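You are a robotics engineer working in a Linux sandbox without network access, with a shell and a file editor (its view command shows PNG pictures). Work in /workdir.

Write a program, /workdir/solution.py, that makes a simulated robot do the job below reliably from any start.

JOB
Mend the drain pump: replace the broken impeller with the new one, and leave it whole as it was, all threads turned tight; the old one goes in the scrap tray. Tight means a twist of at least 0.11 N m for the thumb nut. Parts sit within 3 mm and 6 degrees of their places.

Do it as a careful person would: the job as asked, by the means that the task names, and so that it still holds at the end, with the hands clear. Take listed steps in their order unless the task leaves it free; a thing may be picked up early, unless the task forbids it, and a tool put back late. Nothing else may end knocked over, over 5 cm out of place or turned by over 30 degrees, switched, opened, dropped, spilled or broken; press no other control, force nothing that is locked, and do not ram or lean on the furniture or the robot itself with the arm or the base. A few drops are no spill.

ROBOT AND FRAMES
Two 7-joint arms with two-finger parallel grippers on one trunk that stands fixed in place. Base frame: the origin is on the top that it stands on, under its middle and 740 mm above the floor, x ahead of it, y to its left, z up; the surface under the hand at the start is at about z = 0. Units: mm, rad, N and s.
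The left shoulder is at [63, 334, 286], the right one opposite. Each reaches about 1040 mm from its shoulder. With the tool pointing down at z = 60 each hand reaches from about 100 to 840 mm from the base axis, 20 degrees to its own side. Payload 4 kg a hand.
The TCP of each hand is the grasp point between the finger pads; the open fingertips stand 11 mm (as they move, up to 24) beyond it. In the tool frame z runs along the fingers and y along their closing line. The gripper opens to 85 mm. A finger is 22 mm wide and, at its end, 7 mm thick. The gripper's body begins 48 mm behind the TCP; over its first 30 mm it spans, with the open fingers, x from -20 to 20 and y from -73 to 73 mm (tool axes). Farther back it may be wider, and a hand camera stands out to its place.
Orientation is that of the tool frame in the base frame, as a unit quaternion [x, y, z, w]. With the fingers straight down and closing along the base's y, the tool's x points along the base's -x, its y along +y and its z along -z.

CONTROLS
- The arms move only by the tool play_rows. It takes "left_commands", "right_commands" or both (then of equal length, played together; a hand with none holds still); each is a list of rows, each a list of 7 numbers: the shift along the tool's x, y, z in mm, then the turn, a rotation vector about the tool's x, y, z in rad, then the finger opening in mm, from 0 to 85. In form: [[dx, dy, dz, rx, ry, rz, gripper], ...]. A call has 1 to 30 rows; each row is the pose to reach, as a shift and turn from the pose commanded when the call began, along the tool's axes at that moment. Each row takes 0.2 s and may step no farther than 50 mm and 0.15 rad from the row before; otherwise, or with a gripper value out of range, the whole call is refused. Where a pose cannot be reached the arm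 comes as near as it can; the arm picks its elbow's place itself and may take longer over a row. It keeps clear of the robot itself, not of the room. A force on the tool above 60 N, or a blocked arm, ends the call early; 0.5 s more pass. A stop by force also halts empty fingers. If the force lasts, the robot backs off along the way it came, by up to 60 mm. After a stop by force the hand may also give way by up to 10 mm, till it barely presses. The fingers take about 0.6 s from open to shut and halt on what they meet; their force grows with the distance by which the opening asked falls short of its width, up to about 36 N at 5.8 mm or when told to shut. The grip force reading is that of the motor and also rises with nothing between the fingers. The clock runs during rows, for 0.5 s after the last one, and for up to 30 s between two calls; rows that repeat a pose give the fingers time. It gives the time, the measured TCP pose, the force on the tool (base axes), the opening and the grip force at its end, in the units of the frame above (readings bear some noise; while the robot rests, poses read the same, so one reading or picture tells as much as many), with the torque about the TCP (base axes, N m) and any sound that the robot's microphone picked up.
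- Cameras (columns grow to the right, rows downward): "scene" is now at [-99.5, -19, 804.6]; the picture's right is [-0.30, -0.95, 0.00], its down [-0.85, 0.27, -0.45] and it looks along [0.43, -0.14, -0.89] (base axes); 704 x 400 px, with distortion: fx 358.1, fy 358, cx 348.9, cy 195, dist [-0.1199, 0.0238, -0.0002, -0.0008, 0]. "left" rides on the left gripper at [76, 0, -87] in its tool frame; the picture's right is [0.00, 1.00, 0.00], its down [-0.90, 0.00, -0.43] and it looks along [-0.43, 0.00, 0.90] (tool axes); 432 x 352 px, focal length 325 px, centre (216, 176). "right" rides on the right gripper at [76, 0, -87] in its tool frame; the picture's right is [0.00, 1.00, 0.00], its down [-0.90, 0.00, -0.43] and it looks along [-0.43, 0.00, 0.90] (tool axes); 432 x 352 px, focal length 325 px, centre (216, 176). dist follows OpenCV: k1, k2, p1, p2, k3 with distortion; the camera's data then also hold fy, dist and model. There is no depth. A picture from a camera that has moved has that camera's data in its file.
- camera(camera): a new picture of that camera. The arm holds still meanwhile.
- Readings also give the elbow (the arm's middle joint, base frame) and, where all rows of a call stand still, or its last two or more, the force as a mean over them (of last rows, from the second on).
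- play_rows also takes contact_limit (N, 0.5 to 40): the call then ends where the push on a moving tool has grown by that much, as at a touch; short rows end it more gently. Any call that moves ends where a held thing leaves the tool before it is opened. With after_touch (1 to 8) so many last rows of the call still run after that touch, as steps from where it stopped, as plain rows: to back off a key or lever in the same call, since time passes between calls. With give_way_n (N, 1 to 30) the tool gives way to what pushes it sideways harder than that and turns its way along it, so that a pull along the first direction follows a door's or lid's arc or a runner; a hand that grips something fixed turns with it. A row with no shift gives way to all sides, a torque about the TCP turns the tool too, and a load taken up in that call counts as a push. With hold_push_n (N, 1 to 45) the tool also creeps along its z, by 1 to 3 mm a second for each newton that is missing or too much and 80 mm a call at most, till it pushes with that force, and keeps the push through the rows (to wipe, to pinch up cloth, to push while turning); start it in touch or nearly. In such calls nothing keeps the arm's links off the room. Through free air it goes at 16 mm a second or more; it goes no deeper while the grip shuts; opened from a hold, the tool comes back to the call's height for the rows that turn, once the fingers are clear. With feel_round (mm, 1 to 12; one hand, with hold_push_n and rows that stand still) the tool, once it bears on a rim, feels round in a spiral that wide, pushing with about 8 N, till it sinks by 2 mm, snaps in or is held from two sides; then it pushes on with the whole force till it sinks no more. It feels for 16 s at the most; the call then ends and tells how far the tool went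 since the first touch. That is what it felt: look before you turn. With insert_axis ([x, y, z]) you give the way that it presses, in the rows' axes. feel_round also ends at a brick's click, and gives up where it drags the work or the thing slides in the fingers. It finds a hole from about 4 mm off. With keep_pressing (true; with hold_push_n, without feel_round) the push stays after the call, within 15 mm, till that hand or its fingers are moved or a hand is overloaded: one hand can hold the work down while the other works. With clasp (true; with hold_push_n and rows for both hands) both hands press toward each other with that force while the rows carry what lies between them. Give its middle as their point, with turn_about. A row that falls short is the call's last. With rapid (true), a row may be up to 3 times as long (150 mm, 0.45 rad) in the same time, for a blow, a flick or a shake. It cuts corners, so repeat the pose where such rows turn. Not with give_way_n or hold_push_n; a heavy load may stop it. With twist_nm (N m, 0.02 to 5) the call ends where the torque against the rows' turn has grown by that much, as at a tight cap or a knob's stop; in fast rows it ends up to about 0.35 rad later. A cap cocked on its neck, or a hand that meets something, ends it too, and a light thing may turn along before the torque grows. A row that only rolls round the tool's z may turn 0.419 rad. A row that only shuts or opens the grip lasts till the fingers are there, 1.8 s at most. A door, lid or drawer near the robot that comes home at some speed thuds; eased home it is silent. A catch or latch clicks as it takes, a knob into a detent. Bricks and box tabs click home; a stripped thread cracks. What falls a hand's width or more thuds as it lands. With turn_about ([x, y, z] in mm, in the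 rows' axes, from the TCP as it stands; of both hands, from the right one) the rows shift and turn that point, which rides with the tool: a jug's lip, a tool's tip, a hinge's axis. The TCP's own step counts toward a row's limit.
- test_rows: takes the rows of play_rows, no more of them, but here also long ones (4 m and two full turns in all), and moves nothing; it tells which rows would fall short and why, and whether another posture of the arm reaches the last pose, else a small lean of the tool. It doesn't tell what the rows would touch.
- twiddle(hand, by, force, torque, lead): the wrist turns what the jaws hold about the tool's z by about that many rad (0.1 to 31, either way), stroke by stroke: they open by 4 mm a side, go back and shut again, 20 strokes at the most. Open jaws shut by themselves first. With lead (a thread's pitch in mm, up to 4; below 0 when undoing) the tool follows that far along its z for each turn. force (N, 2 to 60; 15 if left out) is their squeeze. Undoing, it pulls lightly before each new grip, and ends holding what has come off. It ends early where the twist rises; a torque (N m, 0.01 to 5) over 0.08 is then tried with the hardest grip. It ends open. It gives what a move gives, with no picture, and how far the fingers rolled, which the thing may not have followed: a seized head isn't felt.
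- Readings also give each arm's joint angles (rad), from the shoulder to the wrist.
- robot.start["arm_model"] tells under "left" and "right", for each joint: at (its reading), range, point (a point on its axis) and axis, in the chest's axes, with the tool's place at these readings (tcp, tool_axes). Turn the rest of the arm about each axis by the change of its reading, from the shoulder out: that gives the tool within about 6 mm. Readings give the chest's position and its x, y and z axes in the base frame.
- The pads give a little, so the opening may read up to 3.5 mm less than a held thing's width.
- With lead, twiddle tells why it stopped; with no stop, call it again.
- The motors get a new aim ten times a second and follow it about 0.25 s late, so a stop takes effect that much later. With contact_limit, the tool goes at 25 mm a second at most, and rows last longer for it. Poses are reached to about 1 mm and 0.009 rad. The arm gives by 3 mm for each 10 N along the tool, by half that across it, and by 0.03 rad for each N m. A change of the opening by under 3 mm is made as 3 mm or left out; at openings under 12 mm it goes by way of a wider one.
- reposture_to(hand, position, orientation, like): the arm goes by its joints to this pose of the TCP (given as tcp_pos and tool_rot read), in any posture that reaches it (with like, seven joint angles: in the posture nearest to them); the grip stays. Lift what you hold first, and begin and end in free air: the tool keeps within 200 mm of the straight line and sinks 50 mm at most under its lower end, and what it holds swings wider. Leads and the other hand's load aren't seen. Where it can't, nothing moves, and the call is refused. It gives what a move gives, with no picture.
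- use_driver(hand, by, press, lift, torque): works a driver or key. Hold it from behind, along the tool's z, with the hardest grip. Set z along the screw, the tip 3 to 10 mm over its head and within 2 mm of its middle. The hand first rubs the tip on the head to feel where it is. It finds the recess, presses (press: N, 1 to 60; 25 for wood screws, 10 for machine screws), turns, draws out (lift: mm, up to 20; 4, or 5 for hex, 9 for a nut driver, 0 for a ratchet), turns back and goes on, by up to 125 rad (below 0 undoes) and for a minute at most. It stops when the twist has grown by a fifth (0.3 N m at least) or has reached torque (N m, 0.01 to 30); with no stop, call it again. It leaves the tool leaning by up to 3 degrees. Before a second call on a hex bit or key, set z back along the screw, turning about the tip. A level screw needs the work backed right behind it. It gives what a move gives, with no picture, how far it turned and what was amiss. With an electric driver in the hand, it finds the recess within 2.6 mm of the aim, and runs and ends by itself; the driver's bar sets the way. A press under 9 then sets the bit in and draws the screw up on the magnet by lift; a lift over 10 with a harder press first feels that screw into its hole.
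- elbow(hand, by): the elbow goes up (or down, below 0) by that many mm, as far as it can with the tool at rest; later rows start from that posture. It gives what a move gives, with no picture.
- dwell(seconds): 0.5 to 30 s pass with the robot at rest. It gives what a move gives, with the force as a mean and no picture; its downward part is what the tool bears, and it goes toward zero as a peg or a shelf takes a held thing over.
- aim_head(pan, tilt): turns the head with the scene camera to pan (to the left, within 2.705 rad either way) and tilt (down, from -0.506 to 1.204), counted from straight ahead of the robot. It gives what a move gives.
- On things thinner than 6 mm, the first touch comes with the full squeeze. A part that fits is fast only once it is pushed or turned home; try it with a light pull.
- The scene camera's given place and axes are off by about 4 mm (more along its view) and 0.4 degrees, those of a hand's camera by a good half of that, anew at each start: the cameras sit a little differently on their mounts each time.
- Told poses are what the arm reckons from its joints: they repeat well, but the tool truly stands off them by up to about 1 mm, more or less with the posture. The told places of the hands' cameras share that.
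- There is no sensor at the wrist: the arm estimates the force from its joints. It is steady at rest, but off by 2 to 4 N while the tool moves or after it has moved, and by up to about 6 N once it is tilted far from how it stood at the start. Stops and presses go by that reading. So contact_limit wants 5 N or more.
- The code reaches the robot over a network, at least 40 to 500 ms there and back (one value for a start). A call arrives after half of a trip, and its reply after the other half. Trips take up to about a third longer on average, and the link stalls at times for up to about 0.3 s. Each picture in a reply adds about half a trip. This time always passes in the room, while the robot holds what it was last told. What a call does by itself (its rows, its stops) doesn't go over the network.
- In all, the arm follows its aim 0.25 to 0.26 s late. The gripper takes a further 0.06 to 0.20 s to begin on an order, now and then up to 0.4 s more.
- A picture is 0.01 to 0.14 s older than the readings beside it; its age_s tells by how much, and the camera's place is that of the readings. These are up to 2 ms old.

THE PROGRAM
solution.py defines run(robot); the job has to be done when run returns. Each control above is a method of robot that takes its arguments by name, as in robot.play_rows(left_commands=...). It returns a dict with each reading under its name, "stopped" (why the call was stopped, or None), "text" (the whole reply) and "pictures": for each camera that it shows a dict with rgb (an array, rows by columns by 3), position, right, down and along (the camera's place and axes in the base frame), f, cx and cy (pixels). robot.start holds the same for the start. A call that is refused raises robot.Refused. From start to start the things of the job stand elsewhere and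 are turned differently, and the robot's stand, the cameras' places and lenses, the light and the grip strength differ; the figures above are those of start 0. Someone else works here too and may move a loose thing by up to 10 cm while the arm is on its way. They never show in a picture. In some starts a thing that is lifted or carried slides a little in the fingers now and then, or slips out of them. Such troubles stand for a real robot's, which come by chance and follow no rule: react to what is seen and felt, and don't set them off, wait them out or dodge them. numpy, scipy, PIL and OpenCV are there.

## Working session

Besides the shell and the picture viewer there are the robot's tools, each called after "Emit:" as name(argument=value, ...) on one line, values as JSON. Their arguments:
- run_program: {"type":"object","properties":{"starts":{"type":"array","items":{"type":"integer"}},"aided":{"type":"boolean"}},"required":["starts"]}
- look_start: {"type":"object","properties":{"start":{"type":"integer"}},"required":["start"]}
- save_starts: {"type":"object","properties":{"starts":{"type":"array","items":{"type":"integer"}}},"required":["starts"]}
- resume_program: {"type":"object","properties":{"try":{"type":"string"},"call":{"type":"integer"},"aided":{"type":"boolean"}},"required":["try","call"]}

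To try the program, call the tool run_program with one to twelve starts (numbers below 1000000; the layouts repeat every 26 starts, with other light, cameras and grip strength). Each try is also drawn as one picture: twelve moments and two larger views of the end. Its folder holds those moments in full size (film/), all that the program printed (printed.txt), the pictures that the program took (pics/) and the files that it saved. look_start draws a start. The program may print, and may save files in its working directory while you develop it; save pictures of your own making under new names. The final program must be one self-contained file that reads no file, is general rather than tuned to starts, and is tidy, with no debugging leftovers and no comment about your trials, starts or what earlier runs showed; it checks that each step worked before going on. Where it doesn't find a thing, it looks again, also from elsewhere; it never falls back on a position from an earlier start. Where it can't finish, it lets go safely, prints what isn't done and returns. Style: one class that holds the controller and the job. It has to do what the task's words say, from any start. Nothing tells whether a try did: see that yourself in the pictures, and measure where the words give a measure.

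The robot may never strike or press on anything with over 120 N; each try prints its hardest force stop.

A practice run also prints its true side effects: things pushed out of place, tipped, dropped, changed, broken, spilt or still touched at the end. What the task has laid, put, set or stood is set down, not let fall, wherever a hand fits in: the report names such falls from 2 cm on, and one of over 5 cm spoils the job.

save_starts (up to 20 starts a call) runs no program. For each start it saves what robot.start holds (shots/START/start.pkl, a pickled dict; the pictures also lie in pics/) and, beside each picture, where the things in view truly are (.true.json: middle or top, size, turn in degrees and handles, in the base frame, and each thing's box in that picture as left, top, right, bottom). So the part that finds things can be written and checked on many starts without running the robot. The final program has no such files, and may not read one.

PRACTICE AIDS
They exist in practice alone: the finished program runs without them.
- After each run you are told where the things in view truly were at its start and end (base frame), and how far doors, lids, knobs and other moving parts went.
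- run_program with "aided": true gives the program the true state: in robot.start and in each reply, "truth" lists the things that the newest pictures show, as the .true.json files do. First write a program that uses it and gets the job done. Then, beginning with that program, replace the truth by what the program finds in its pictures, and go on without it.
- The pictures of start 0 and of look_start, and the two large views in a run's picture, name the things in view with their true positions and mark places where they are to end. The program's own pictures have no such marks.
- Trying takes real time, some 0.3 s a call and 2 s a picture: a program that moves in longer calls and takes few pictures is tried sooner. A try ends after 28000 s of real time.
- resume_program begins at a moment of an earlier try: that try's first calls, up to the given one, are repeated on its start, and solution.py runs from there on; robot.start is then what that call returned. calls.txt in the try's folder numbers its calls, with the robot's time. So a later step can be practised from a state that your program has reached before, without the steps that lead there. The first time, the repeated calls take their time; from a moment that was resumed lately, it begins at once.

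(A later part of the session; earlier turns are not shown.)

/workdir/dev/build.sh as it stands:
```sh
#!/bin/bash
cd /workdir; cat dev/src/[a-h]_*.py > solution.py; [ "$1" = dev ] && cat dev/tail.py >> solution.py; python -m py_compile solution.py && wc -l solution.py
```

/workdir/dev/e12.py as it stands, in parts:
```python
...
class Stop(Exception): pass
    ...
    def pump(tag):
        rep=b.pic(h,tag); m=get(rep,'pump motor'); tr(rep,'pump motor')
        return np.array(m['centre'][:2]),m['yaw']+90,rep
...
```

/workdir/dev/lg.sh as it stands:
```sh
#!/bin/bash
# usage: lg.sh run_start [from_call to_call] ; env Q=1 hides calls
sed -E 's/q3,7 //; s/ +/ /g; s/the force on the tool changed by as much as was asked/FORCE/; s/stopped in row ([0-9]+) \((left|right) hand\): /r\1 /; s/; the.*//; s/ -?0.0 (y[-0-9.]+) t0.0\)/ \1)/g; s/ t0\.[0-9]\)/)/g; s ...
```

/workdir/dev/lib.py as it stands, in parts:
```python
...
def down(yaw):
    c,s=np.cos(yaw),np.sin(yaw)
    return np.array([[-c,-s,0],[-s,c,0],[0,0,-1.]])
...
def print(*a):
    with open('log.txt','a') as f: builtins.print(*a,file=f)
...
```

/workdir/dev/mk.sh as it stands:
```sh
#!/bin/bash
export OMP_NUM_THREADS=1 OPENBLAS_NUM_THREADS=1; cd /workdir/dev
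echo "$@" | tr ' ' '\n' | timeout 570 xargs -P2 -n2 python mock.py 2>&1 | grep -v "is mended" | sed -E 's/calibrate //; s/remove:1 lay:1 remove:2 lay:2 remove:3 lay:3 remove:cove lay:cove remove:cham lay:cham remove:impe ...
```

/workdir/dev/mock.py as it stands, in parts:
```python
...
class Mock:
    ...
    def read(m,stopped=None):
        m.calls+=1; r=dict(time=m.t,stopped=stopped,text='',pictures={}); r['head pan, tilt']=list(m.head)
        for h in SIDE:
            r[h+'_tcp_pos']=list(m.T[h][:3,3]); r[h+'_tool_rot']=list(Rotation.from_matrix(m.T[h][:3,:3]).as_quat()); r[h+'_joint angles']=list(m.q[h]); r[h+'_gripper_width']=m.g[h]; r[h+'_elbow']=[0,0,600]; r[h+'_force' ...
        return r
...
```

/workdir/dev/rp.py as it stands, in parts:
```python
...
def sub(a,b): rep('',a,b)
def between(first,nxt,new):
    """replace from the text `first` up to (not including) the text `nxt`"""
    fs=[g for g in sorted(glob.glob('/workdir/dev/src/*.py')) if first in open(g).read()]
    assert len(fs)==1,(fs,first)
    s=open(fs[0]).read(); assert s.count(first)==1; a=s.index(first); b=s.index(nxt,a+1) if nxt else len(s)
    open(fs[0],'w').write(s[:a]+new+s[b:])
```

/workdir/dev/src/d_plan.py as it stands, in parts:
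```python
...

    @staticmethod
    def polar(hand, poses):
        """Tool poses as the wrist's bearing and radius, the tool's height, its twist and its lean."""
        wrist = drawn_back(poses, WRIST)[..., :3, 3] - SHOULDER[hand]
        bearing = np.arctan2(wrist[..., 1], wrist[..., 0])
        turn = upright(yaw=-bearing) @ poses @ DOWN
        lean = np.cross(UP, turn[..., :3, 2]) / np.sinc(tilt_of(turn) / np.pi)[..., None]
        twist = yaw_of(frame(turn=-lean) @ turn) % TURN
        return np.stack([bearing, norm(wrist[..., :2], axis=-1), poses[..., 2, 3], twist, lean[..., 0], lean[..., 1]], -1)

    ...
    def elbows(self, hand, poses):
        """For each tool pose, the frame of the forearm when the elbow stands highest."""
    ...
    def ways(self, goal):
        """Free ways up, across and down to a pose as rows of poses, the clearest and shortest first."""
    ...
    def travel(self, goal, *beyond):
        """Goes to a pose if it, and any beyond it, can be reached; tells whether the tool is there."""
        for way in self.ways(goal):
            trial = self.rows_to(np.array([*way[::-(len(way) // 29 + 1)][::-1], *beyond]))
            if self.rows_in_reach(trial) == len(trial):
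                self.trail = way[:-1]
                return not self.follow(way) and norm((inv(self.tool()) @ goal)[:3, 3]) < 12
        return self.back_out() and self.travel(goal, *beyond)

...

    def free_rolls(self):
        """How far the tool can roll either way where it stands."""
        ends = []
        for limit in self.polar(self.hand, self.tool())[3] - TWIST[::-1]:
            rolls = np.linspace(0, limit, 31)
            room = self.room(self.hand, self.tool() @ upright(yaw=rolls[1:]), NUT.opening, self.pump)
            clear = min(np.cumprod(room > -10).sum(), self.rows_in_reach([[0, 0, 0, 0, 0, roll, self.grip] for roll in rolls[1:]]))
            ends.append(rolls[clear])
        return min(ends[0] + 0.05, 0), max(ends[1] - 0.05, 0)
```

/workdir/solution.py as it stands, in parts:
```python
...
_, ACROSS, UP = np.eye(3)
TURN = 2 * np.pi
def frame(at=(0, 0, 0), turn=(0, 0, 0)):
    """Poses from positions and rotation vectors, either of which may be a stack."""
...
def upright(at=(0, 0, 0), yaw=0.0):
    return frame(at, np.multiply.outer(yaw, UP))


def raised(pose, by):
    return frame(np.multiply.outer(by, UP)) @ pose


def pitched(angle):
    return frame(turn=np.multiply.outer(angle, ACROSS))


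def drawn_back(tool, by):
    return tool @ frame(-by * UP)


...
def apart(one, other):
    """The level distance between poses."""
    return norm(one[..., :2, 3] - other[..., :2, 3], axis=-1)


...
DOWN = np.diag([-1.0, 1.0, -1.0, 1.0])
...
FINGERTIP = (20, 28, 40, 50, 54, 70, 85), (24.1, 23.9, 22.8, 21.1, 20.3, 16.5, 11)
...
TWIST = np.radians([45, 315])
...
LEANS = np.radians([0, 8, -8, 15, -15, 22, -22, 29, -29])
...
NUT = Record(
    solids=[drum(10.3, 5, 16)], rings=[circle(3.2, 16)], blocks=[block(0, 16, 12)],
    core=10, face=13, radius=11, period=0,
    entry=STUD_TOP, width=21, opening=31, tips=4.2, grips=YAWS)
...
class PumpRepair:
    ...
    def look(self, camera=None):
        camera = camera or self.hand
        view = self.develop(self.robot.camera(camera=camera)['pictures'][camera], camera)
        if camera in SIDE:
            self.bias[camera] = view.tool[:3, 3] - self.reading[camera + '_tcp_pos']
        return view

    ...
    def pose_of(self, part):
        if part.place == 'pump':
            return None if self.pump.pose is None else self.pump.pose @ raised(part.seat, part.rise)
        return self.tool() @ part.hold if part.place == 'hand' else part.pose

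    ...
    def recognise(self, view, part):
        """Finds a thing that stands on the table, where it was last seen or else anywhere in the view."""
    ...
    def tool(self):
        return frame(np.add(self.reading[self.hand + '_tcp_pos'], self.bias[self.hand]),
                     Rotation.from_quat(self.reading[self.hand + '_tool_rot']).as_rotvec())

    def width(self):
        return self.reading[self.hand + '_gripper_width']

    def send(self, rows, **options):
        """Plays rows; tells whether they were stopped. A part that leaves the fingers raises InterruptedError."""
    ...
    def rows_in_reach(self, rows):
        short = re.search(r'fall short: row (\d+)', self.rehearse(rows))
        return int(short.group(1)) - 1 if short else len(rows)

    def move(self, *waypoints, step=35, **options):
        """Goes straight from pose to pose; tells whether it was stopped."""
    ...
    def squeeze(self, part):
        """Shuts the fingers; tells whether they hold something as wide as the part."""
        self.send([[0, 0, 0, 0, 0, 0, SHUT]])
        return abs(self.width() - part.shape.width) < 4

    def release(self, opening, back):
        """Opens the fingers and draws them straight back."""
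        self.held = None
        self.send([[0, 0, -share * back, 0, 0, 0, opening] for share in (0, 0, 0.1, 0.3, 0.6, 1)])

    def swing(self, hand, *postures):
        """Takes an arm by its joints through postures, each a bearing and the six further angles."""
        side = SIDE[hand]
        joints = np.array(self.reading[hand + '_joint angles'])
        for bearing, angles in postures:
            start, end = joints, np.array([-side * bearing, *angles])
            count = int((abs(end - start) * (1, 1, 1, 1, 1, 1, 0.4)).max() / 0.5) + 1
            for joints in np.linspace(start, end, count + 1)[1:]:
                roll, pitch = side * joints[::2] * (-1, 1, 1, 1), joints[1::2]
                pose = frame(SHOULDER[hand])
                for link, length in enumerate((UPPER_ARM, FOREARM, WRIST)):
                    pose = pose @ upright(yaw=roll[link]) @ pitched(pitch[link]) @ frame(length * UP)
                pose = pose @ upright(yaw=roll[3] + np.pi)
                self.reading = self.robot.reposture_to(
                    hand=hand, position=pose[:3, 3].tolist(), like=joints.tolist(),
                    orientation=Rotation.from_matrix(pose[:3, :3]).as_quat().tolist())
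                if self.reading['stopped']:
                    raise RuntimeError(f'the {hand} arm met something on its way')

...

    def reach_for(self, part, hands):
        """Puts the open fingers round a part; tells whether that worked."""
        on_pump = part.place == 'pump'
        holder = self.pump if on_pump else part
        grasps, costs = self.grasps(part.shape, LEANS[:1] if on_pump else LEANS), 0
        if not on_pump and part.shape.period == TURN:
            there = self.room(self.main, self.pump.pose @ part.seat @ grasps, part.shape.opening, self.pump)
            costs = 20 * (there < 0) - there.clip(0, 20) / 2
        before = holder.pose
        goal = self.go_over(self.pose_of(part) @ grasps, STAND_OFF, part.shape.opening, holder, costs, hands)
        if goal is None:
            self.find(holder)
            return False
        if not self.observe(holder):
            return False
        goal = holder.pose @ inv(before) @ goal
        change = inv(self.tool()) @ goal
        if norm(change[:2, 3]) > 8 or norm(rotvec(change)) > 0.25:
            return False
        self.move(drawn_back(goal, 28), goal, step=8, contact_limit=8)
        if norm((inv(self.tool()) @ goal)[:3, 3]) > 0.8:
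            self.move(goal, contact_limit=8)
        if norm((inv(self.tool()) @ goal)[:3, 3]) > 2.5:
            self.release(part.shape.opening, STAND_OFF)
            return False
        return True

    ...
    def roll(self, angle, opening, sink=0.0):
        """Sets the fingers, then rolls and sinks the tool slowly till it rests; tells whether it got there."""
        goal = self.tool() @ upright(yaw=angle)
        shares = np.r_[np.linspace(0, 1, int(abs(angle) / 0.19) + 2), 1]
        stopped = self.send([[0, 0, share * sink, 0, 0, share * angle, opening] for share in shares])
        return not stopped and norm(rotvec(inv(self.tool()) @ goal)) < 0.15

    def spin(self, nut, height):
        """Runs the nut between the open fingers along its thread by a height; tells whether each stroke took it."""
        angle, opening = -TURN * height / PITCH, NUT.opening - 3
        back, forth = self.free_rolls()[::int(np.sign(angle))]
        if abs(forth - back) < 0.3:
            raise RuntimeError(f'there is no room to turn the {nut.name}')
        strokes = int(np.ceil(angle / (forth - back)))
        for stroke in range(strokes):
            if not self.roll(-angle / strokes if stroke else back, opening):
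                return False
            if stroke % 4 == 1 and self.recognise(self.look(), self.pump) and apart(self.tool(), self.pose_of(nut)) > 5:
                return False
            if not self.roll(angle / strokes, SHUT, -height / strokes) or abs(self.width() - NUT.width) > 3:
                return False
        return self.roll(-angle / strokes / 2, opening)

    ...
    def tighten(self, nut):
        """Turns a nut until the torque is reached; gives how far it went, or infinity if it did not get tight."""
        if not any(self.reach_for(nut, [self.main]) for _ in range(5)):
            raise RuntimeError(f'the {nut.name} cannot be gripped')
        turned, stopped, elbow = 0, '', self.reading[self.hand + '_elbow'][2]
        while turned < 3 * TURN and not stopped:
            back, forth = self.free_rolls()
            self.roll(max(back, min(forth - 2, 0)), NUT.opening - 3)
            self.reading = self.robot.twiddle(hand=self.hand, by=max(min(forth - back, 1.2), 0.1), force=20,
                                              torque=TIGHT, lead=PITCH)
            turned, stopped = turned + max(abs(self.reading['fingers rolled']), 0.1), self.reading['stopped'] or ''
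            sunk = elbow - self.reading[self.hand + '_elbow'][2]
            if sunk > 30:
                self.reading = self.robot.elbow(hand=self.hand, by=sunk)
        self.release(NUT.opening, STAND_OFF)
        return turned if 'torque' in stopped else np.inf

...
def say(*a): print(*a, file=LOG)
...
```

```bash
cd /workdir/dev; python - <<'E'
from rp import *
sub('''    def swing(self, hand, *postures):''','''    def raise_elbow(self):
        """Rolling the tool swings the elbow to and fro; lifts it where it has strayed too far down."""
        sunk = self.elbows(self.hand, self.tool()[None])[0, 2, 3] - self.reading[self.hand + '_elbow'][2]
        if sunk > 32:
            self.reading = self.robot.elbow(hand=self.hand, by=float(sunk - 15))

    def swing(self, hand, *postures):''')
sub('''        for way in self.ways(goal):
''','''        self.raise_elbow()
        for way in self.ways(goal):
''')
between('''    def free_rolls(self):''',None,'''    def free_rolls(self):
        """How far the tool can roll either way where it stands."""
        ends = []
        for limit in self.polar(self.hand, self.tool())[3] - TWIST[::-1]:
            rolls = np.linspace(0, limit, 30)
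            room = self.room(self.hand, self.tool() @ upright(yaw=rolls), NUT.opening, self.pump)
            clear = np.cumprod(room > min(8, room[0] - 2)).sum()
            reached = self.rows_in_reach([[0, 0, 0, 0, 0, roll, self.grip] for roll in rolls[:clear]])
            ends.append(rolls[max(reached - 1, 0)])
        return min(ends[0] + 0.05, 0), max(ends[1] - 0.05, 0)

''')
sub('''            if stroke % 4 == 1 and self.recognise(self.look(), self.pump) and apart(self.tool(), self.pose_of(nut)) > 5:
                return False
''','''            self.raise_elbow()
            if stroke % 4 == 1 and self.recognise(self.look(), self.pump) and apart(self.tool(), self.pose_of(nut)) > 5:
                return False
''')
sub('''        turned, stopped, elbow = 0, '', self.reading[self.hand + '_elbow'][2]
''','''        turned, stopped = 0, ''
''')
sub('''            sunk = elbow - self.reading[self.hand + '_elbow'][2]
            if sunk > 30:
                self.reading = self.robot.elbow(hand=self.hand, by=sunk)
''','''            self.raise_elbow()
''')
between('''    @staticmethod
    def grasps(shape, leans):''','''    def reach_for''','''    @staticmethod
    def grasps(shape, on_pump):
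        """Tool poses that hold a part, in its frame. Over the table the hand may lean, its fingertips just clear."""
        leans, gap = (LEANS[:1], 0) if on_pump else (LEANS, 1.2)
        pivots = np.multiply.outer(np.maximum(shape.tips, gap + 11 * abs(np.sin(leans))) + 6 * np.cos(leans), UP)
        tools = upright(pivots, shape.grips[:, None]) @ pitched(leans) @ DOWN
        return drawn_back(tools, np.interp(shape.width, *FINGERTIP) - 6).reshape(-1, 4, 4)

''')
sub('''self.grasps(part.shape, LEANS[:1] if on_pump else LEANS), 0''','''self.grasps(part.shape, on_pump), 0''')
sub('''return abs(self.width() - part.shape.width) < 4''','''return abs(self.width() - part.shape.width) < 5''')
E
tail -5 src/d_plan.py; head -3 src/e_find.py
sed -i "s/r\[h+'_elbow'\]=\[0,0,600\]/r[h+'_elbow']=list(m.w.elbows(h,m.T[h][None])[0,:3,3])/" mock.py
cat > x2.py <<'E'


def experiment(job):
    job.hand = job.main = 'right'; job.grip = 28
    job.pump.pose = upright((183.2, 239.6, 0), np.radians(-45))
    for k in range(2):
        job.raise_elbow()
        say(job.free_rolls())
        job.roll(3.2, 28)
        job.raise_elbow()
        job.roll(-3.2, 28)
    job.roll(4.58, 28)
    job.raise_elbow()
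    job.roll(-4.58, 28)
    job.raise_elbow()
    job.roll(4.58, 28)
    job.raise_elbow()
    job.roll(-2.3, 28)
    job.release(31, 55)
    job.reading = job.robot.elbow(hand='right', by=-150)
    job.raise_elbow()
    job.raise_elbow()
E
./build.sh dev; cat x2.py >> ../solution.py; sed -n 80,90p ../runs/021_start30/calls.txt
```

```text
            clear = np.cumprod(room > min(8, room[0] - 2)).sum()
            reached = self.rows_in_reach([[0, 0, 0, 0, 0, roll, self.grip] for roll in rolls[:clear]])
            ends.append(rolls[max(reached - 1, 0)])
        return min(ends[0] + 0.05, 0), max(ends[1] - 0.05, 0)

    # ------------------------------------------------------------------ looking for things

    def survey(self):
1337 solution.py
80 236.1 s play_rows
81 236.3 s test_rows
82 236.4 s test_rows
83 240.3 s play_rows
84 248.0 s play_rows
85 254.3 s play_rows
86 254.4 s camera
87 260.9 s play_rows
88 267.5 s play_rows
89 273.9 s play_rows
90 280.2 s play_rows
```

Emit:
resume_program(try="021_start30", call=85)

```text
start 30: the program ran to its end; ended at 308 s after 21 calls; force stops 0; side effects: none; picture: runs/022_start30/film.png
truly, at the start (base frame, mm): new impeller middle [81.0, 70.0, 11.0], turned -22.0 degrees; pump chamber middle [184.0, 241.0, 76.0], turned -135.0 degrees; inlet cover middle [194.0, 230.0, 108.0], turned -135.0 degrees; thumb nut middle [219.0, 205.0, 104.0], turned -135.0 degrees; thumb nut middle [201.0, 287.0, 104.0], turned -135.0 degrees; thumb nut middle [137.0, 223.0, 104.0], turned -135.0 degrees; scrap tray top [342.0, 353.0, 4.0], turned -139.0 degrees; leaflet middle [327.0, 82.0, 133.0], turned -137.0 degrees; scrap tray middle [342.0, 353.0, 13.0], turned -139.0 degrees; pump motor middle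 [184.0, 240.0, 55.0], turned -135.0 degrees
truly, at the end (base frame, mm): new impeller middle [81.0, 70.0, 11.0], turned -22.0 degrees; pump chamber middle [184.0, 240.0, 76.0], turned -135.0 degrees; inlet cover middle [194.0, 229.0, 108.0], turned -135.0 degrees; thumb nut middle [135.0, 112.0, 8.0], turned 19.0 degrees; thumb nut middle [202.0, 287.0, 105.0], turned 129.0 degrees; thumb nut middle [137.0, 223.0, 104.0], turned -135.0 degrees; pump motor middle [184.0, 240.0, 55.0], turned -135.0 degrees; scrap tray middle [342.0, 353.0, 13.0], turned -139.0 degrees; leaflet middle [327.0, 82.0, 133.0], turned -137.0 degrees
```

```bash
cd /workdir; cut -c1-230 runs/022_start30/log.txt
```

```text
     free_rolls = [-3.33,0] 
(np.float64(-3.3310014076766623), 0)
      #3 t258 play r n19  (200.5 287.2 125.2 y49.0 t0.5) F [-0.7  2.0 -1.4] Mz0.10 w27.6 q3,7 1.5 -3.1 E-22,65,403  right hand out of reach, approached as far as the arm can: row 9 (row 9: joint 7 at its end (1 is at the shoulder)
      #4 t259 elbo r   (200.9 286.8 125.1 y49.0 t0.4) F [-0.7  2.1 -1.2] Mz0.08 w27.6 q3,7 1.5 -3.1 E-21,65,404  right hand out of reach, approached as far as the arm can: row 1
      #5 t264 play r n19  (201.0 286.3 125.5 y-127.5 t0.4) F [ 0.4  1.8 -0.6] Mz0.13 w27.6 q3,7 1.2 0.1 E-7,50,455  
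      #6 t266 elbo r   (200.8 286.4 125.4 y-127.7 t0.3) F [-0.3  1.0  0.5] Mz-0.04 w27.6 q3,7 0.6 -0.1 E56,20,520  
     free_rolls = [-1.49,1.81] 
(np.float64(-1.4894958367312103), np.float64(1.8057750943676683))
      #9 t271 play r n19  (200.7 286.3 125.2 y49.0 t0.5) F [ 1.0  1.1 -1.0] Mz0.13 w27.6 q3,7 1.5 -3.1 E-22,65,406  
      #10 t272 elbo r   (200.7 286.4 125.5 y49.2 t0.4) F [ 1.1  1.1 -0.9] Mz0.12 w27.6 q3,7 1.5 -3.1 E-22,65,406  right hand out of reach, approached as far as the arm can: row 1
      #11 t276 play r n19  (200.8 286.5 125.3 y-127.5 t0.3) F [-0.3  1.5 -1.8] Mz0.02 w27.6 q3,7 1.2 0.1 E-6,49,458  
      #12 t281 play r n27  (200.4 286.7 124.8 y48.7 t0.4) F [-1.1  2.4 -2.1] Mz0.15 w27.6 q3,7 1.6 -3.1 E-24,67,396  right hand out of reach, approached as far as the arm can: row 19 (row 19: the arm would meet the robot's body; s
      #13 t282 elbo r   (200.5 286.7 124.9 y48.8 t0.4) F [-1.0  2.3 -2.1] Mz0.15 w27.6 q3,7 1.6 -3.1 E-24,67,396  right hand out of reach, approached as far as the arm can: row 1
      #14 t288 play r n27  (201.0 286.5 125.3 y-48.7 t0.5) F [-0.1  2.0 -2.4] Mz0.18 w27.6 q3,7 1.1 1.4 E1,43,470  
      #15 t289 elbo r   (200.7 286.6 125.3 y-48.7 t0.3) F [-0.5  1.0 -1.3] Mz0.02 w27.6 q3,7 0.7 1.2 E51,20,519  
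      #16 t296 play r n27  (200.2 286.4 125.1 y48.7 t0.4) F [ 0.0  0.8 -0.2] Mz0.09 w27.6 q3,7 1.6 -3.1 E-24,67,397  
      #17 t297 elbo r   (200.4 286.5 125.9 y48.7 t0.3) F [-0.3  1.0 -0.2] Mz0.07 w27.6 q3,7 1.6 -3.1 E-23,66,399  right hand out of reach, approached as far as the arm can: row 1
      #18 t300 play r n15  (201.0 286.7 125.4 y-179.4 t0.3) F [-1.0  1.8 -0.8] Mz0.09 w27.6 q3,7 1.4 -0.8 E-15,58,429  
      #19 t302 play r n6  (200.8 286.3 180.7 y-179.4 t0.3) F [-0.8  0.5 -0.8] Mz0.14 w30.8 q3,7 1.4 -0.8 E-3,49,458  
      #20 t304 elbo r   (200.7 286.2 179.8 y-179.4 t0.4) F [-0.6  0.9 -0.1] Mz0.14 w30.8 q3,7 2.1 -0.8 E4,83,349  right hand out of reach, approached as far as the arm can: row 1
      #21 t308 elbo r   (200.6 286.6 181.3 y-179.4 t0.3) F [-0.7  0.7  0.1] Mz-0.03 w30.8 q3,7 0.7 -1.1 E56,8,535  
END t308 calls 21 pics 0 real 83
```

```bash
cd /workdir; for r in runs/01[6-9]_* runs/02[01]_*; do [ -f $r/log.txt ] || continue; grep -q "> recover" $r/log.txt || continue; echo "== $r pump $(grep -m1 -o 'rec pump True ([^)]*)' $r/log.txt)"; awk '/take = True/{tk=last} /#[0-9]+ t/{prev=last; last=$0} /^> (pick|remove|lay|install|discard)/{step=$2" "$3" "$4" "$5} /> recover/{print "  " step; print "    take " tk; print "    prev " prev; print "    slip " last; want=1} want&&/rec .* True/&&!/rec pump/{print "    " $0; want=0}' $r/log.txt | sed -E 's/ +/ /g; s/ F \[.*//; s/ true \(.*//' | cut -c1-140; done
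```

```text
== runs/018_start1 pump rec pump True (175.1 233.7 0.0 y-44.8 t0.0)
 pick pump chamber t647
 take #218 t663 play r n1 (281.6 -180.3 40.1 y-134.5 t0.3)
 prev #218 t663 play r n1 (281.6 -180.3 40.1 y-134.5 t0.3)
 slip #219 t665 play r n2 (280.8 -180.9 94.2 y-134.5 t0.4)
 rec inlet cover True (-116.8 -139.2 -0.0 y0.3 t0.0)
== runs/020_start19 pump rec pump True (182.0 -241.6 0.0 y44.6 t0.0)
 install new impeller t705
 take #244 t704 play r n1 (335.8 -525.7 23.7 y147.4 t0.2)
 prev #247 t712 play r n11 (510.1 -189.9 76.8 y-164.9 t0.4)
 slip #249 t714 play r n15 cl5 (509.9 -191.1 57.3 y-164.9 t0.4)
 rec new impeller True (498.3 -183.2 -0.0 y75.0 t0.0)
 pick pump chamber t767
 take #290 t777 play l n1 (330.5 -311.3 41.7 y109.5 t0.3)
 prev #290 t777 play l n1 (330.5 -311.3 41.7 y109.5 t0.3)
 slip #291 t778 play l n2 (331.6 -311.2 96.6 y109.5 t0.4)
 rec inlet cover True (330.0 -174.9 -0.0 y105.3 t0.0)
== runs/020_start2 pump rec pump True (182.7 -242.7 0.0 y44.6 t0.0)
 remove pump chamber t583
 take #199 t590 play l n1 (184.2 -240.1 101.4 y90.4 t0.4)
 prev #199 t590 play l n1 (184.2 -240.1 101.4 y90.4 t0.4)
 slip #200 t592 play l n14 cl7 (184.9 -240.2 133.5 y90.3 t0.3)
 rec scrap tray True (59.7 -123.5 0.0 y-78.5 t0.0)
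== runs/021_start11 pump rec pump True (105.6 165.4 -0.0 y-45.6 t0.0)
 remove inlet cover t569
 take #198 t577 play r n1 (113.7 169.7 129.4 y-90.6 t0.2)
 prev #199 t579 play r n7 cl7 (113.3 169.4 155.6 y-90.6 t0.2)
 slip #201 t580 play r n1 (113.6 169.6 166.6 y-90.6 t0.1)
 rec scrap tray True (298.4 387.0 -0.0 y-16.7 t0.0)
== runs/021_start146 pump rec pump True (157.8 -96.1 0.0 y0.3 t0.0)
 install pump chamber t751
 take #232 t749 play l n1 (195.7 -266.1 39.6 y119.8 t0.2)
 prev #233 t751 play l n2 (196.0 -266.5 94.5 y119.8 t0.3)
 slip #235 t752 play l n11 (195.8 -265.5 103.4 y119.8 t0.1)
 rec inlet cover True (300.7 170.1 -0.0 y29.9 t0.0)
== runs/021_start176 pump rec pump True (87.6 152.0 -0.0 y179.6 t0.0)
 lay thumb nut 1
 take #68 t217 play r n1 (39.8 150.4 131.1 y-88.4 t0.1)
 prev #73 t226 play r n9 (254.6 66.6 84.3 y-118.2 t0.3)
 slip #75 t228 play r n15 cl5 (254.4 65.7 70.5 y-118.2 t0.4)
 rec thumb nut 1 True (254.4 65.8 0.0 y149.9 t0.0)
== runs/021_start18 pump rec pump True (177.8 242.1 0.0 y-45.0 t0.0)
 lay thumb nut 3
 take #177 t588 play r n1 (137.7 223.6 132.2 y-164.4 t0.2)
 prev #180 t591 play r n1 (137.2 222.7 169.2 y-164.4 t0.2)
 slip #182 t597 play r n7 (118.6 69.7 158.7 y-164.5 t0.0)
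 rec thumb nut 3 True (124.2 116.2 -0.0 y0.3 t0.0)
 install new impeller t814
 take #283 t812 play r n1 (196.1 -39.2 23.4 y165.1 t0.3)
 prev #284 t814 play r n2 (196.5 -39.9 77.9 y165.1 t0.3)
 slip #286 t816 play r n11 (201.9 -4.0 174.5 y169.0 t0.3)
 rec new impeller True (196.8 -41.3 -0.0 y-14.7 t0.0)
== runs/021_start88 pump rec pump True (184.4 239.4 0.0 y-44.8 t0.0)
 pick new impeller t717
 take #268 t724 play r n1 (-3.9 156.6 24.0 y-100.1 t0.2)
 prev #268 t724 play r n1 (-3.9 156.6 24.0 y-100.1 t0.2)
 slip #269 t726 play r n2 (-3.5 156.3 78.9 y-100.1 t0.4)
 rec new impeller True (2.2 155.9 0.0 y20.2 t0.0)
```

```bash
cd /workdir/dev; ./build.sh; awk 'length>120{print FILENAME":"FNR": "length": "$0}' src/*.py; python -m pyflakes ../solution.py 2>&1 | head
```

```text
1265 solution.py
src/a_head.py:149: 121:     blocks=[block(0, 27, 2, (0, 48), (x, 0)) for x in (-38, 38)] + [block(0, 27, 2, (38, 0), (0, y)) for y in (-48, 48)],
src/b_vision.py:286: 121:         """Whether the table is bare where the held part is to stand, as far as it can be seen; notes where it is not."""
src/c_arm.py:111: 126:                 if not self.travel(self.polar_pose(self.hand, np.array([self.stowage(self.hand)[0], 330, 420, np.pi, 0, 0]))):
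src/d_plan.py:11: 122:         return np.stack([bearing, norm(wrist[..., :2], axis=-1), poses[..., 2, 3], twist, lean[..., 0], lean[..., 1]], -1)
src/d_plan.py:67: 121:         lift = np.arctan2(radius, rise) - np.arccos((UPPER_ARM ** 2 + span ** 2 - FOREARM ** 2) / (2 * UPPER_ARM * span))
python3.13: No module named pyflakes
```

```bash
cd /workdir/dev; ./mk.sh 0 3 4 7 8 11 12 13 15 20 24 6 2>&1 | cut -c1-220
```

```text
4 OK sim 1449 real 55 calls 363 pics 82 minroom 20 lean 0 ('right', array([314., 261.,  28.]), 788) arcs [254, 186, 127] [] 
    use:right .. discard discard pick install .. shift_pump:[-0. -0.]
0 OK sim 1425 real 55 calls 352 pics 84 minroom 45 lean 0  arcs [254, 254, 132] [] 
    use:left shift_pump:[ 0. 28.] .. discard pick pick install .. shift_pump:[ -0. -28.]
7 OK sim 1352 real 58 calls 319 pics 78 minroom 55 lean 29  arcs [254, 254, 254] [] 
    use:left .. discard discard pick install lay pick install .. shift_pump:[ 0. -0.]
3 OK sim 1387 real 59 calls 330 pics 80 minroom 37 lean 29  arcs [254, 254, 254] [] 
    use:left .. discard discard discard pick pick install lay pick install .. shift_pump:[ 0. -0.]
8 OK sim 1470 real 60 calls 373 pics 87 minroom 30 lean 0  arcs [254, 143, 254] [] 
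    use:right shift_pump:[ 20. -12.] .. discard lay pick use:left discard discard pick use:right pick install .. shift_pump:[-20.  12.]
12 OK sim 1518 real 61 calls 378 pics 87 minroom 23 lean 22 ('left', array([344.,  80., 155.]), 391) arcs [254, 254, 133] [] 
    use:left shift_pump:[ 0. 28.] .. discard discard pick use:right pick install lay pick use:left install .. shift_pump:[  0. -28.]
11 OK sim 1426 real 56 calls 357 pics 83 minroom 32 lean 0  arcs [254, 124, 254] [] 
    use:right .. discard discard pick pick install .. shift_pump:[ 0. -0.]
13 OK sim 1432 real 60 calls 358 pics 84 minroom 99 lean 22  arcs [254, 123, 254] [] 
    use:left .. discard discard pick pick install lay pick install .. shift_pump:[-0.  0.]
15 OK sim 1339 real 53 calls 313 pics 76 minroom 22 lean 0 ('left', array([287.,  44., 175.]), 731) arcs [254, 254, 254] [] 
    use:left .. discard discard pick install .. shift_pump:[ 0. -0.]
24 OK sim 1444 real 55 calls 362 pics 83 minroom 35 lean 0  arcs [254, 188, 127] [] 
    use:right .. discard discard pick pick install .. shift_pump:[-0. -0.]
20 OK sim 1409 real 53 calls 351 pics 82 minroom 99 lean 0  arcs [254, 254, 123] [] 
    use:right .. discard discard pick pick install .. shift_pump:[-0.  0.]
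6 OK sim 1468 real 59 calls 367 pics 85 minroom 26 lean 8  arcs [254, 127, 188] [] 
    use:left .. discard discard pick pick install lay pick install .. shift_pump:[ 0. -0.]
```

```bash
cd /workdir; W=150 dev/lg.sh 021_start30 62 76; cat > dev/x3.py <<'E'


def experiment(job):
    import os
    rng = np.random.default_rng(int.from_bytes(os.urandom(4), 'big'))
    job.hand = job.main = 'right'; job.grip = 0
    r = rng.uniform(0, 3) if rng.random() < 0.45 else rng.uniform(5, 70); a = rng.uniform(0, TURN)
    if r > 5: a = np.radians(rng.uniform(130, 320))
    dz = rng.choice([0, -21]) if r < 5 else 5
    job.move(frame((r * np.cos(a), r * np.sin(a), dz)) @ job.tool())
    job.send([[0, 0, 0, 0, 0, 0, 0]] * 2)
    job.send([[0, 0, 0, 0, 0, 0, 30]] * 8)
    print('r %.1f a %.0f dz %.0f' % (r, np.degrees(a), dz), job.tool()[:3, 3])
    job.move(raised(job.tool(), 40))
    job.look()
E
dev/build.sh dev; cat dev/x3.py >> solution.py
```

```text
 #62 t202 n27 (218.8 203.6 129.7 y121.3) F [-0.8 1.0 -0.3] w27.6 0.5 -2.0 E68,-31,583 
 rec pump (183.5 239.0 y-45.4) true (184.0 240.0 y-45.0) 0.60
 #64 t208 n27 (219.7 204.0 131.4 y24.2) F [1.1 0.4 -1.2] w20.7 -0.6 1.9 E245,-81,569 
 #65 t212 n15 (218.8 204.6 131.3 y-107.2) F [-0.4 0.7 -0.7] w27.6 -0.1 -0.0 E156,-60,594 
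 spin = 
 rec pump (183.7 238.5 y-45.3) true (184.0 240.0 y-45.0) 0.73
 #67 t214 n1 (219.1 204.3 130.8 y-107.2) F [0.0 0.8 -0.9] w20.7 -0.1 -0.0 E156,-60,594 
 #68 t216 n5 cl7 (218.8 204.6 147.3 y-107.2) F [0.5 1.1 -1.3] w20.7 -0.1 -0.0 E154,-66,600 
 rec pump (183.6 238.5 y-45.4) true (184.0 240.0 y-45.0) 0.73
 #70 t217 n1 (219.1 204.1 169.4 y-107.2) F [0.9 1.8 -0.7] w20.7 -0.1 -0.0 E152,-73,606 
> lay nut 1 t217
 #72 t223 n9 (134.3 111.1 83.9 y-61.8) F [-0.7 0.1 -0.1] w20.7 -0.2 0.5 E145,-98,627 
 hold nut 1 (-1.0 0.1 29.7 y-62.1) at (134.6 110.2 54.5 y0.3) true (135.0 112.0 55.0 y109.0) 0.46 0.48 0.43 0.41 0.26 0.39 0.48 0.43 0.40 0.19 0.39 0.
 #74 t227 n15 cl5 (134.9 111.8 29.2 y-62.0) F [-1.7 1.6 4.0] w20.7 -0.2 0.4 E150,-62,598 
 lower = -0.25 
 > put nut 1 table t227
 #75 t230 n6 (134.5 111.8 81.5 y-62.0) F [-0.2 0.1 -0.5] w30.8 -0.2 0.5 E146,-97,625 
> remove nut 2 t230
1337 solution.py
```

Emit:
resume_program(try="021_start30", call=70)

```text
start 30: the program ran to its end; ended at 222 s after 5 calls; force stops 0; side effects: none; picture: runs/023_start30/film.png
truly, at the start (base frame, mm): new impeller middle [81.0, 70.0, 11.0], turned -22.0 degrees; pump chamber middle [184.0, 241.0, 76.0], turned -135.0 degrees; inlet cover middle [194.0, 230.0, 108.0], turned -135.0 degrees; thumb nut middle [219.0, 205.0, 104.0], turned -135.0 degrees; thumb nut middle [201.0, 287.0, 104.0], turned -135.0 degrees; thumb nut middle [137.0, 223.0, 104.0], turned -135.0 degrees; scrap tray top [342.0, 353.0, 4.0], turned -139.0 degrees; leaflet middle [327.0, 82.0, 133.0], turned -137.0 degrees; scrap tray middle [342.0, 353.0, 13.0], turned -139.0 degrees; pump motor middle [184.0, 240.0, 55.0], turned -135.0 degrees
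truly, at the end (base frame, mm): new impeller middle [81.0, 70.0, 11.0], turned -22.0 degrees; pump chamber middle [184.0, 240.0, 76.0], turned -135.0 degrees; inlet cover middle [194.0, 229.0, 108.0], turned -135.0 degrees; thumb nut middle [232.0, 186.0, 8.0], turned -41.0 degrees; thumb nut middle [202.0, 286.0, 104.0], turned -135.0 degrees; thumb nut middle [137.0, 223.0, 104.0], turned -135.0 degrees; broken impeller middle [184.0, 240.0, 74.0], turned -135.0 degrees; scrap tray top [342.0, 353.0, 4.0], turned -139.0 degrees; leaflet middle [327.0, 82.0, 133.0], turned -137.0 degrees; pump motor middle [184.0, 240.0, 55.0], turned -135.0 degrees; scrap tray middle [342.0, 353.0, 13.0], turned -139.0 degrees
r 22.0 a 307 dz 5 [231.6 186.4 174.1]
```

Emit:
resume_program(try="021_start30", call=70)

```text
start 30: the program ran to its end; ended at 222 s after 5 calls; force stops 0; side effects: none; picture: runs/024_start30/film.png
truly, at the start (base frame, mm): new impeller middle [81.0, 70.0, 11.0], turned -22.0 degrees; pump chamber middle [184.0, 241.0, 76.0], turned -135.0 degrees; inlet cover middle [194.0, 230.0, 108.0], turned -135.0 degrees; thumb nut middle [219.0, 205.0, 104.0], turned -135.0 degrees; thumb nut middle [201.0, 287.0, 104.0], turned -135.0 degrees; thumb nut middle [137.0, 223.0, 104.0], turned -135.0 degrees; scrap tray top [342.0, 353.0, 4.0], turned -139.0 degrees; leaflet middle [327.0, 82.0, 133.0], turned -137.0 degrees; scrap tray middle [342.0, 353.0, 13.0], turned -139.0 degrees; pump motor middle [184.0, 240.0, 55.0], turned -135.0 degrees
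truly, at the end (base frame, mm): new impeller middle [81.0, 70.0, 11.0], turned -22.0 degrees; pump chamber middle [184.0, 240.0, 76.0], turned -135.0 degrees; inlet cover middle [194.0, 229.0, 108.0], turned -135.0 degrees; thumb nut middle [202.0, 286.0, 104.0], turned -135.0 degrees; thumb nut middle [137.0, 223.0, 104.0], turned -135.0 degrees; broken impeller middle [184.0, 240.0, 74.0], turned -135.0 degrees; scrap tray top [342.0, 353.0, 4.0], turned -139.0 degrees; pump motor middle [184.0, 240.0, 55.0], turned -135.0 degrees; leaflet middle [328.0, 82.0, 133.0], turned -137.0 degrees; scrap tray middle [342.0, 353.0, 13.0], turned -139.0 degrees
r 49.3 a 217 dz 5 [179.0 175.2 174.0]
```

Emit:
resume_program(try="021_start30", call=70)

```text
start 30: the program ran to its end; ended at 223 s after 5 calls; force stops 0; side effects: none; picture: runs/025_start30/film.png
truly, at the start (base frame, mm): new impeller middle [81.0, 70.0, 11.0], turned -22.0 degrees; pump chamber middle [184.0, 241.0, 76.0], turned -135.0 degrees; inlet cover middle [194.0, 230.0, 108.0], turned -135.0 degrees; thumb nut middle [219.0, 205.0, 104.0], turned -135.0 degrees; thumb nut middle [201.0, 287.0, 104.0], turned -135.0 degrees; thumb nut middle [137.0, 223.0, 104.0], turned -135.0 degrees; scrap tray top [342.0, 353.0, 4.0], turned -139.0 degrees; leaflet middle [327.0, 82.0, 133.0], turned -137.0 degrees; scrap tray middle [342.0, 353.0, 13.0], turned -139.0 degrees; pump motor middle [184.0, 240.0, 55.0], turned -135.0 degrees
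truly, at the end (base frame, mm): new impeller middle [81.0, 70.0, 11.0], turned -22.0 degrees; pump chamber middle [184.0, 240.0, 76.0], turned -135.0 degrees; inlet cover middle [194.0, 229.0, 108.0], turned -135.0 degrees; thumb nut middle [177.0, 155.0, 18.0], turned -40.0 degrees; thumb nut middle [202.0, 286.0, 104.0], turned -135.0 degrees; thumb nut middle [137.0, 223.0, 104.0], turned -135.0 degrees; broken impeller middle [184.0, 240.0, 74.0], turned -135.0 degrees; scrap tray top [342.0, 353.0, 4.0], turned -139.0 degrees; pump motor middle [184.0, 240.0, 55.0], turned -135.0 degrees; leaflet middle [327.0, 82.0, 133.0], turned -137.0 degrees; scrap tray middle [342.0, 353.0, 13.0], turned -139.0 degrees
r 64.8 a 230 dz 5 [176.6 155.2 174.0]
```

Emit:
resume_program(try="021_start30", call=70)

```text
start 30: the program ran to its end; ended at 222 s after 5 calls; force stops 0; side effects: none; picture: runs/026_start30/film.png
truly, at the start (base frame, mm): new impeller middle [81.0, 70.0, 11.0], turned -22.0 degrees; pump chamber middle [184.0, 241.0, 76.0], turned -135.0 degrees; inlet cover middle [194.0, 230.0, 108.0], turned -135.0 degrees; thumb nut middle [219.0, 205.0, 104.0], turned -135.0 degrees; thumb nut middle [201.0, 287.0, 104.0], turned -135.0 degrees; thumb nut middle [137.0, 223.0, 104.0], turned -135.0 degrees; scrap tray top [342.0, 353.0, 4.0], turned -139.0 degrees; leaflet middle [327.0, 82.0, 133.0], turned -137.0 degrees; scrap tray middle [342.0, 353.0, 13.0], turned -139.0 degrees; pump motor middle [184.0, 240.0, 55.0], turned -135.0 degrees
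truly, at the end (base frame, mm): new impeller middle [81.0, 70.0, 11.0], turned -22.0 degrees; pump chamber middle [184.0, 240.0, 76.0], turned -135.0 degrees; inlet cover middle [194.0, 229.0, 108.0], turned -135.0 degrees; thumb nut middle [219.0, 204.0, 110.0], turned -39.0 degrees; thumb nut middle [202.0, 286.0, 104.0], turned -135.0 degrees; thumb nut middle [137.0, 223.0, 104.0], turned -135.0 degrees; broken impeller middle [184.0, 240.0, 74.0], turned -135.0 degrees; scrap tray top [342.0, 353.0, 4.0], turned -139.0 degrees; pump motor middle [184.0, 240.0, 55.0], turned -135.0 degrees; leaflet middle [327.0, 82.0, 133.0], turned -137.0 degrees; scrap tray middle [342.0, 353.0, 13.0], turned -139.0 degrees
r 1.6 a 99 dz 0 [218.3 206.0 169.3]
```

Emit:
resume_program(try="021_start30", call=70)

```text
start 30: the program ran to its end; ended at 222 s after 5 calls; force stops 0; side effects: none; picture: runs/027_start30/film.png
truly, at the start (base frame, mm): new impeller middle [81.0, 70.0, 11.0], turned -22.0 degrees; pump chamber middle [184.0, 241.0, 76.0], turned -135.0 degrees; inlet cover middle [194.0, 230.0, 108.0], turned -135.0 degrees; thumb nut middle [219.0, 205.0, 104.0], turned -135.0 degrees; thumb nut middle [201.0, 287.0, 104.0], turned -135.0 degrees; thumb nut middle [137.0, 223.0, 104.0], turned -135.0 degrees; scrap tray top [342.0, 353.0, 4.0], turned -139.0 degrees; leaflet middle [327.0, 82.0, 133.0], turned -137.0 degrees; scrap tray middle [342.0, 353.0, 13.0], turned -139.0 degrees; pump motor middle [184.0, 240.0, 55.0], turned -135.0 degrees
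truly, at the end (base frame, mm): new impeller middle [81.0, 70.0, 11.0], turned -22.0 degrees; pump chamber middle [184.0, 240.0, 76.0], turned -135.0 degrees; inlet cover middle [194.0, 229.0, 108.0], turned -135.0 degrees; thumb nut middle [238.0, 171.0, 8.0], turned -42.0 degrees; thumb nut middle [202.0, 286.0, 104.0], turned -135.0 degrees; thumb nut middle [137.0, 223.0, 104.0], turned -135.0 degrees; broken impeller middle [184.0, 240.0, 74.0], turned -135.0 degrees; scrap tray top [342.0, 353.0, 4.0], turned -139.0 degrees; leaflet middle [327.0, 82.0, 133.0], turned -137.0 degrees; pump motor middle [184.0, 240.0, 55.0], turned -135.0 degrees; scrap tray middle [342.0, 353.0, 13.0], turned -139.0 degrees
r 39.2 a 300 dz 5 [238.1 170.8 173.8]
```

Emit:
resume_program(try="021_start30", call=70)

```text
start 30: the program ran to its end; ended at 222 s after 5 calls; force stops 0; side effects: none; picture: runs/028_start30/film.png
truly, at the start (base frame, mm): new impeller middle [81.0, 70.0, 11.0], turned -22.0 degrees; pump chamber middle [184.0, 241.0, 76.0], turned -135.0 degrees; inlet cover middle [194.0, 230.0, 108.0], turned -135.0 degrees; thumb nut middle [219.0, 205.0, 104.0], turned -135.0 degrees; thumb nut middle [201.0, 287.0, 104.0], turned -135.0 degrees; thumb nut middle [137.0, 223.0, 104.0], turned -135.0 degrees; scrap tray top [342.0, 353.0, 4.0], turned -139.0 degrees; leaflet middle [327.0, 82.0, 133.0], turned -137.0 degrees; scrap tray middle [342.0, 353.0, 13.0], turned -139.0 degrees; pump motor middle [184.0, 240.0, 55.0], turned -135.0 degrees
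truly, at the end (base frame, mm): new impeller middle [81.0, 70.0, 11.0], turned -22.0 degrees; pump chamber middle [184.0, 240.0, 76.0], turned -135.0 degrees; inlet cover middle [194.0, 229.0, 108.0], turned -135.0 degrees; thumb nut middle [157.0, 194.0, 70.0], turned -38.0 degrees; thumb nut middle [202.0, 286.0, 104.0], turned -135.0 degrees; thumb nut middle [137.0, 223.0, 104.0], turned -135.0 degrees; broken impeller middle [184.0, 240.0, 74.0], turned -135.0 degrees; pump motor middle [184.0, 240.0, 55.0], turned -135.0 degrees; leaflet middle [327.0, 82.0, 133.0], turned -137.0 degrees; scrap tray middle [342.0, 353.0, 13.0], turned -139.0 degrees
r 63.4 a 190 dz 5 [156.4 193.9 174.1]
```

Emit:
resume_program(try="021_start30", call=70)

```text
start 30: the program ran to its end; ended at 222 s after 5 calls; force stops 0; side effects: none; picture: runs/029_start30/film.png
truly, at the start (base frame, mm): new impeller middle [81.0, 70.0, 11.0], turned -22.0 degrees; pump chamber middle [184.0, 241.0, 76.0], turned -135.0 degrees; inlet cover middle [194.0, 230.0, 108.0], turned -135.0 degrees; thumb nut middle [219.0, 205.0, 104.0], turned -135.0 degrees; thumb nut middle [201.0, 287.0, 104.0], turned -135.0 degrees; thumb nut middle [137.0, 223.0, 104.0], turned -135.0 degrees; scrap tray top [342.0, 353.0, 4.0], turned -139.0 degrees; leaflet middle [327.0, 82.0, 133.0], turned -137.0 degrees; scrap tray middle [342.0, 353.0, 13.0], turned -139.0 degrees; pump motor middle [184.0, 240.0, 55.0], turned -135.0 degrees
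truly, at the end (base frame, mm): new impeller middle [81.0, 70.0, 11.0], turned -22.0 degrees; pump chamber middle [184.0, 240.0, 76.0], turned -135.0 degrees; inlet cover middle [194.0, 229.0, 108.0], turned -135.0 degrees; thumb nut middle [170.0, 186.0, 70.0], turned 95.0 degrees; thumb nut middle [202.0, 286.0, 104.0], turned -135.0 degrees; thumb nut middle [137.0, 223.0, 104.0], turned -135.0 degrees; broken impeller middle [184.0, 240.0, 74.0], turned -135.0 degrees; scrap tray top [342.0, 353.0, 4.0], turned -139.0 degrees; pump motor middle [184.0, 240.0, 55.0], turned -135.0 degrees; leaflet middle [327.0, 82.0, 133.0], turned -137.0 degrees; scrap tray middle [342.0, 353.0, 13.0], turned -139.0 degrees
r 2.1 a 169 dz -21 [216.3 205.0 147.8]
```

Emit:
resume_program(try="021_start30", call=70)

```text
start 30: the program ran to its end; ended at 222 s after 5 calls; force stops 0; side effects: none; picture: runs/030_start30/film.png
truly, at the start (base frame, mm): new impeller middle [81.0, 70.0, 11.0], turned -22.0 degrees; pump chamber middle [184.0, 241.0, 76.0], turned -135.0 degrees; inlet cover middle [194.0, 230.0, 108.0], turned -135.0 degrees; thumb nut middle [219.0, 205.0, 104.0], turned -135.0 degrees; thumb nut middle [201.0, 287.0, 104.0], turned -135.0 degrees; thumb nut middle [137.0, 223.0, 104.0], turned -135.0 degrees; scrap tray top [342.0, 353.0, 4.0], turned -139.0 degrees; leaflet middle [327.0, 82.0, 133.0], turned -137.0 degrees; scrap tray middle [342.0, 353.0, 13.0], turned -139.0 degrees; pump motor middle [184.0, 240.0, 55.0], turned -135.0 degrees
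truly, at the end (base frame, mm): new impeller middle [81.0, 70.0, 11.0], turned -22.0 degrees; pump chamber middle [184.0, 240.0, 76.0], turned -135.0 degrees; inlet cover middle [194.0, 229.0, 108.0], turned -135.0 degrees; thumb nut middle [219.0, 204.0, 110.0], turned -37.0 degrees; thumb nut middle [202.0, 286.0, 104.0], turned -135.0 degrees; thumb nut middle [137.0, 223.0, 104.0], turned -135.0 degrees; broken impeller middle [184.0, 240.0, 74.0], turned -135.0 degrees; scrap tray top [342.0, 353.0, 4.0], turned -139.0 degrees; pump motor middle [184.0, 240.0, 55.0], turned -135.0 degrees; leaflet middle [327.0, 82.0, 133.0], turned -137.0 degrees; scrap tray middle [342.0, 353.0, 13.0], turned -139.0 degrees
r 0.9 a 251 dz 0 [218.1 203.8 169.2]
```

```bash
cd /workdir/dev; ls ../runs/023_start30/pics; python - <<'E'
import cv2,glob,numpy as np
ims=[]
for k in range(23,31):
    f=sorted(glob.glob(f'/workdir/runs/0{k}_start30/pics/*right.png'))[-1]
    im=cv2.imread(f); cv2.putText(im,str(k),(5,25),0,.8,(0,0,255),2); ims.append(im)
cv2.imwrite('a.png',np.vstack([np.hstack(ims[:4]),np.hstack(ims[4:])]))
E
```

```text
102_right.json
102_right.png
```

View /workdir/dev/a.png

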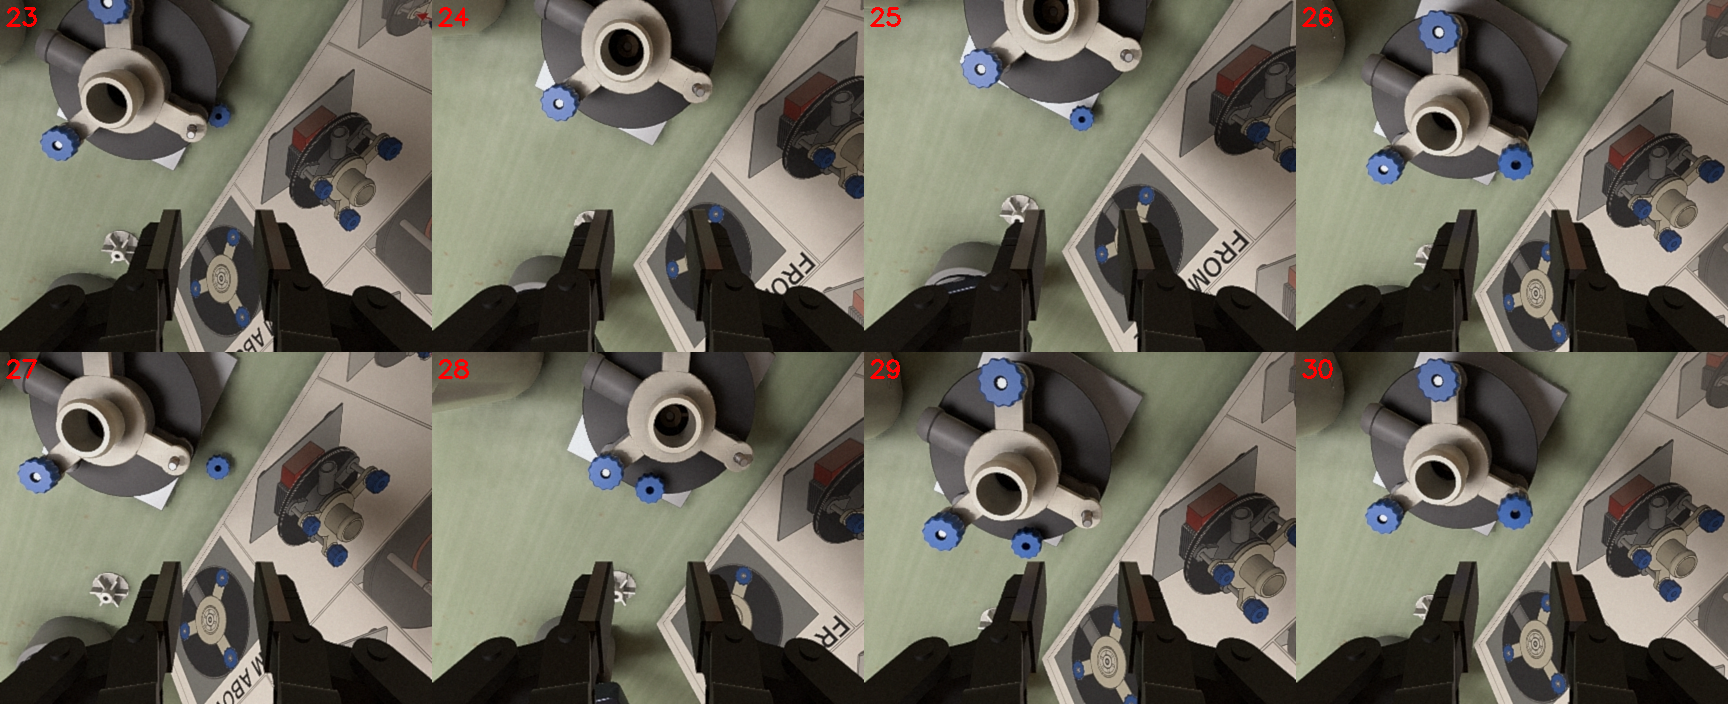

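```bash
cd /workdir/dev; ls ../runs/024_start30/film; python - <<'E'
import cv2,glob,numpy as np
im=cv2.imread('/workdir/runs/024_start30/film.png'); print(im.shape)
E
```

```text
00_216s.png
01_216s.png
02_216s.png
03_216s.png
04_216s.png
05_216s.png
06_222s.png
07_222s.png
08_222s.png
09_222s.png
10_222s.png
11_222s.png
(1000, 1280, 3)
```

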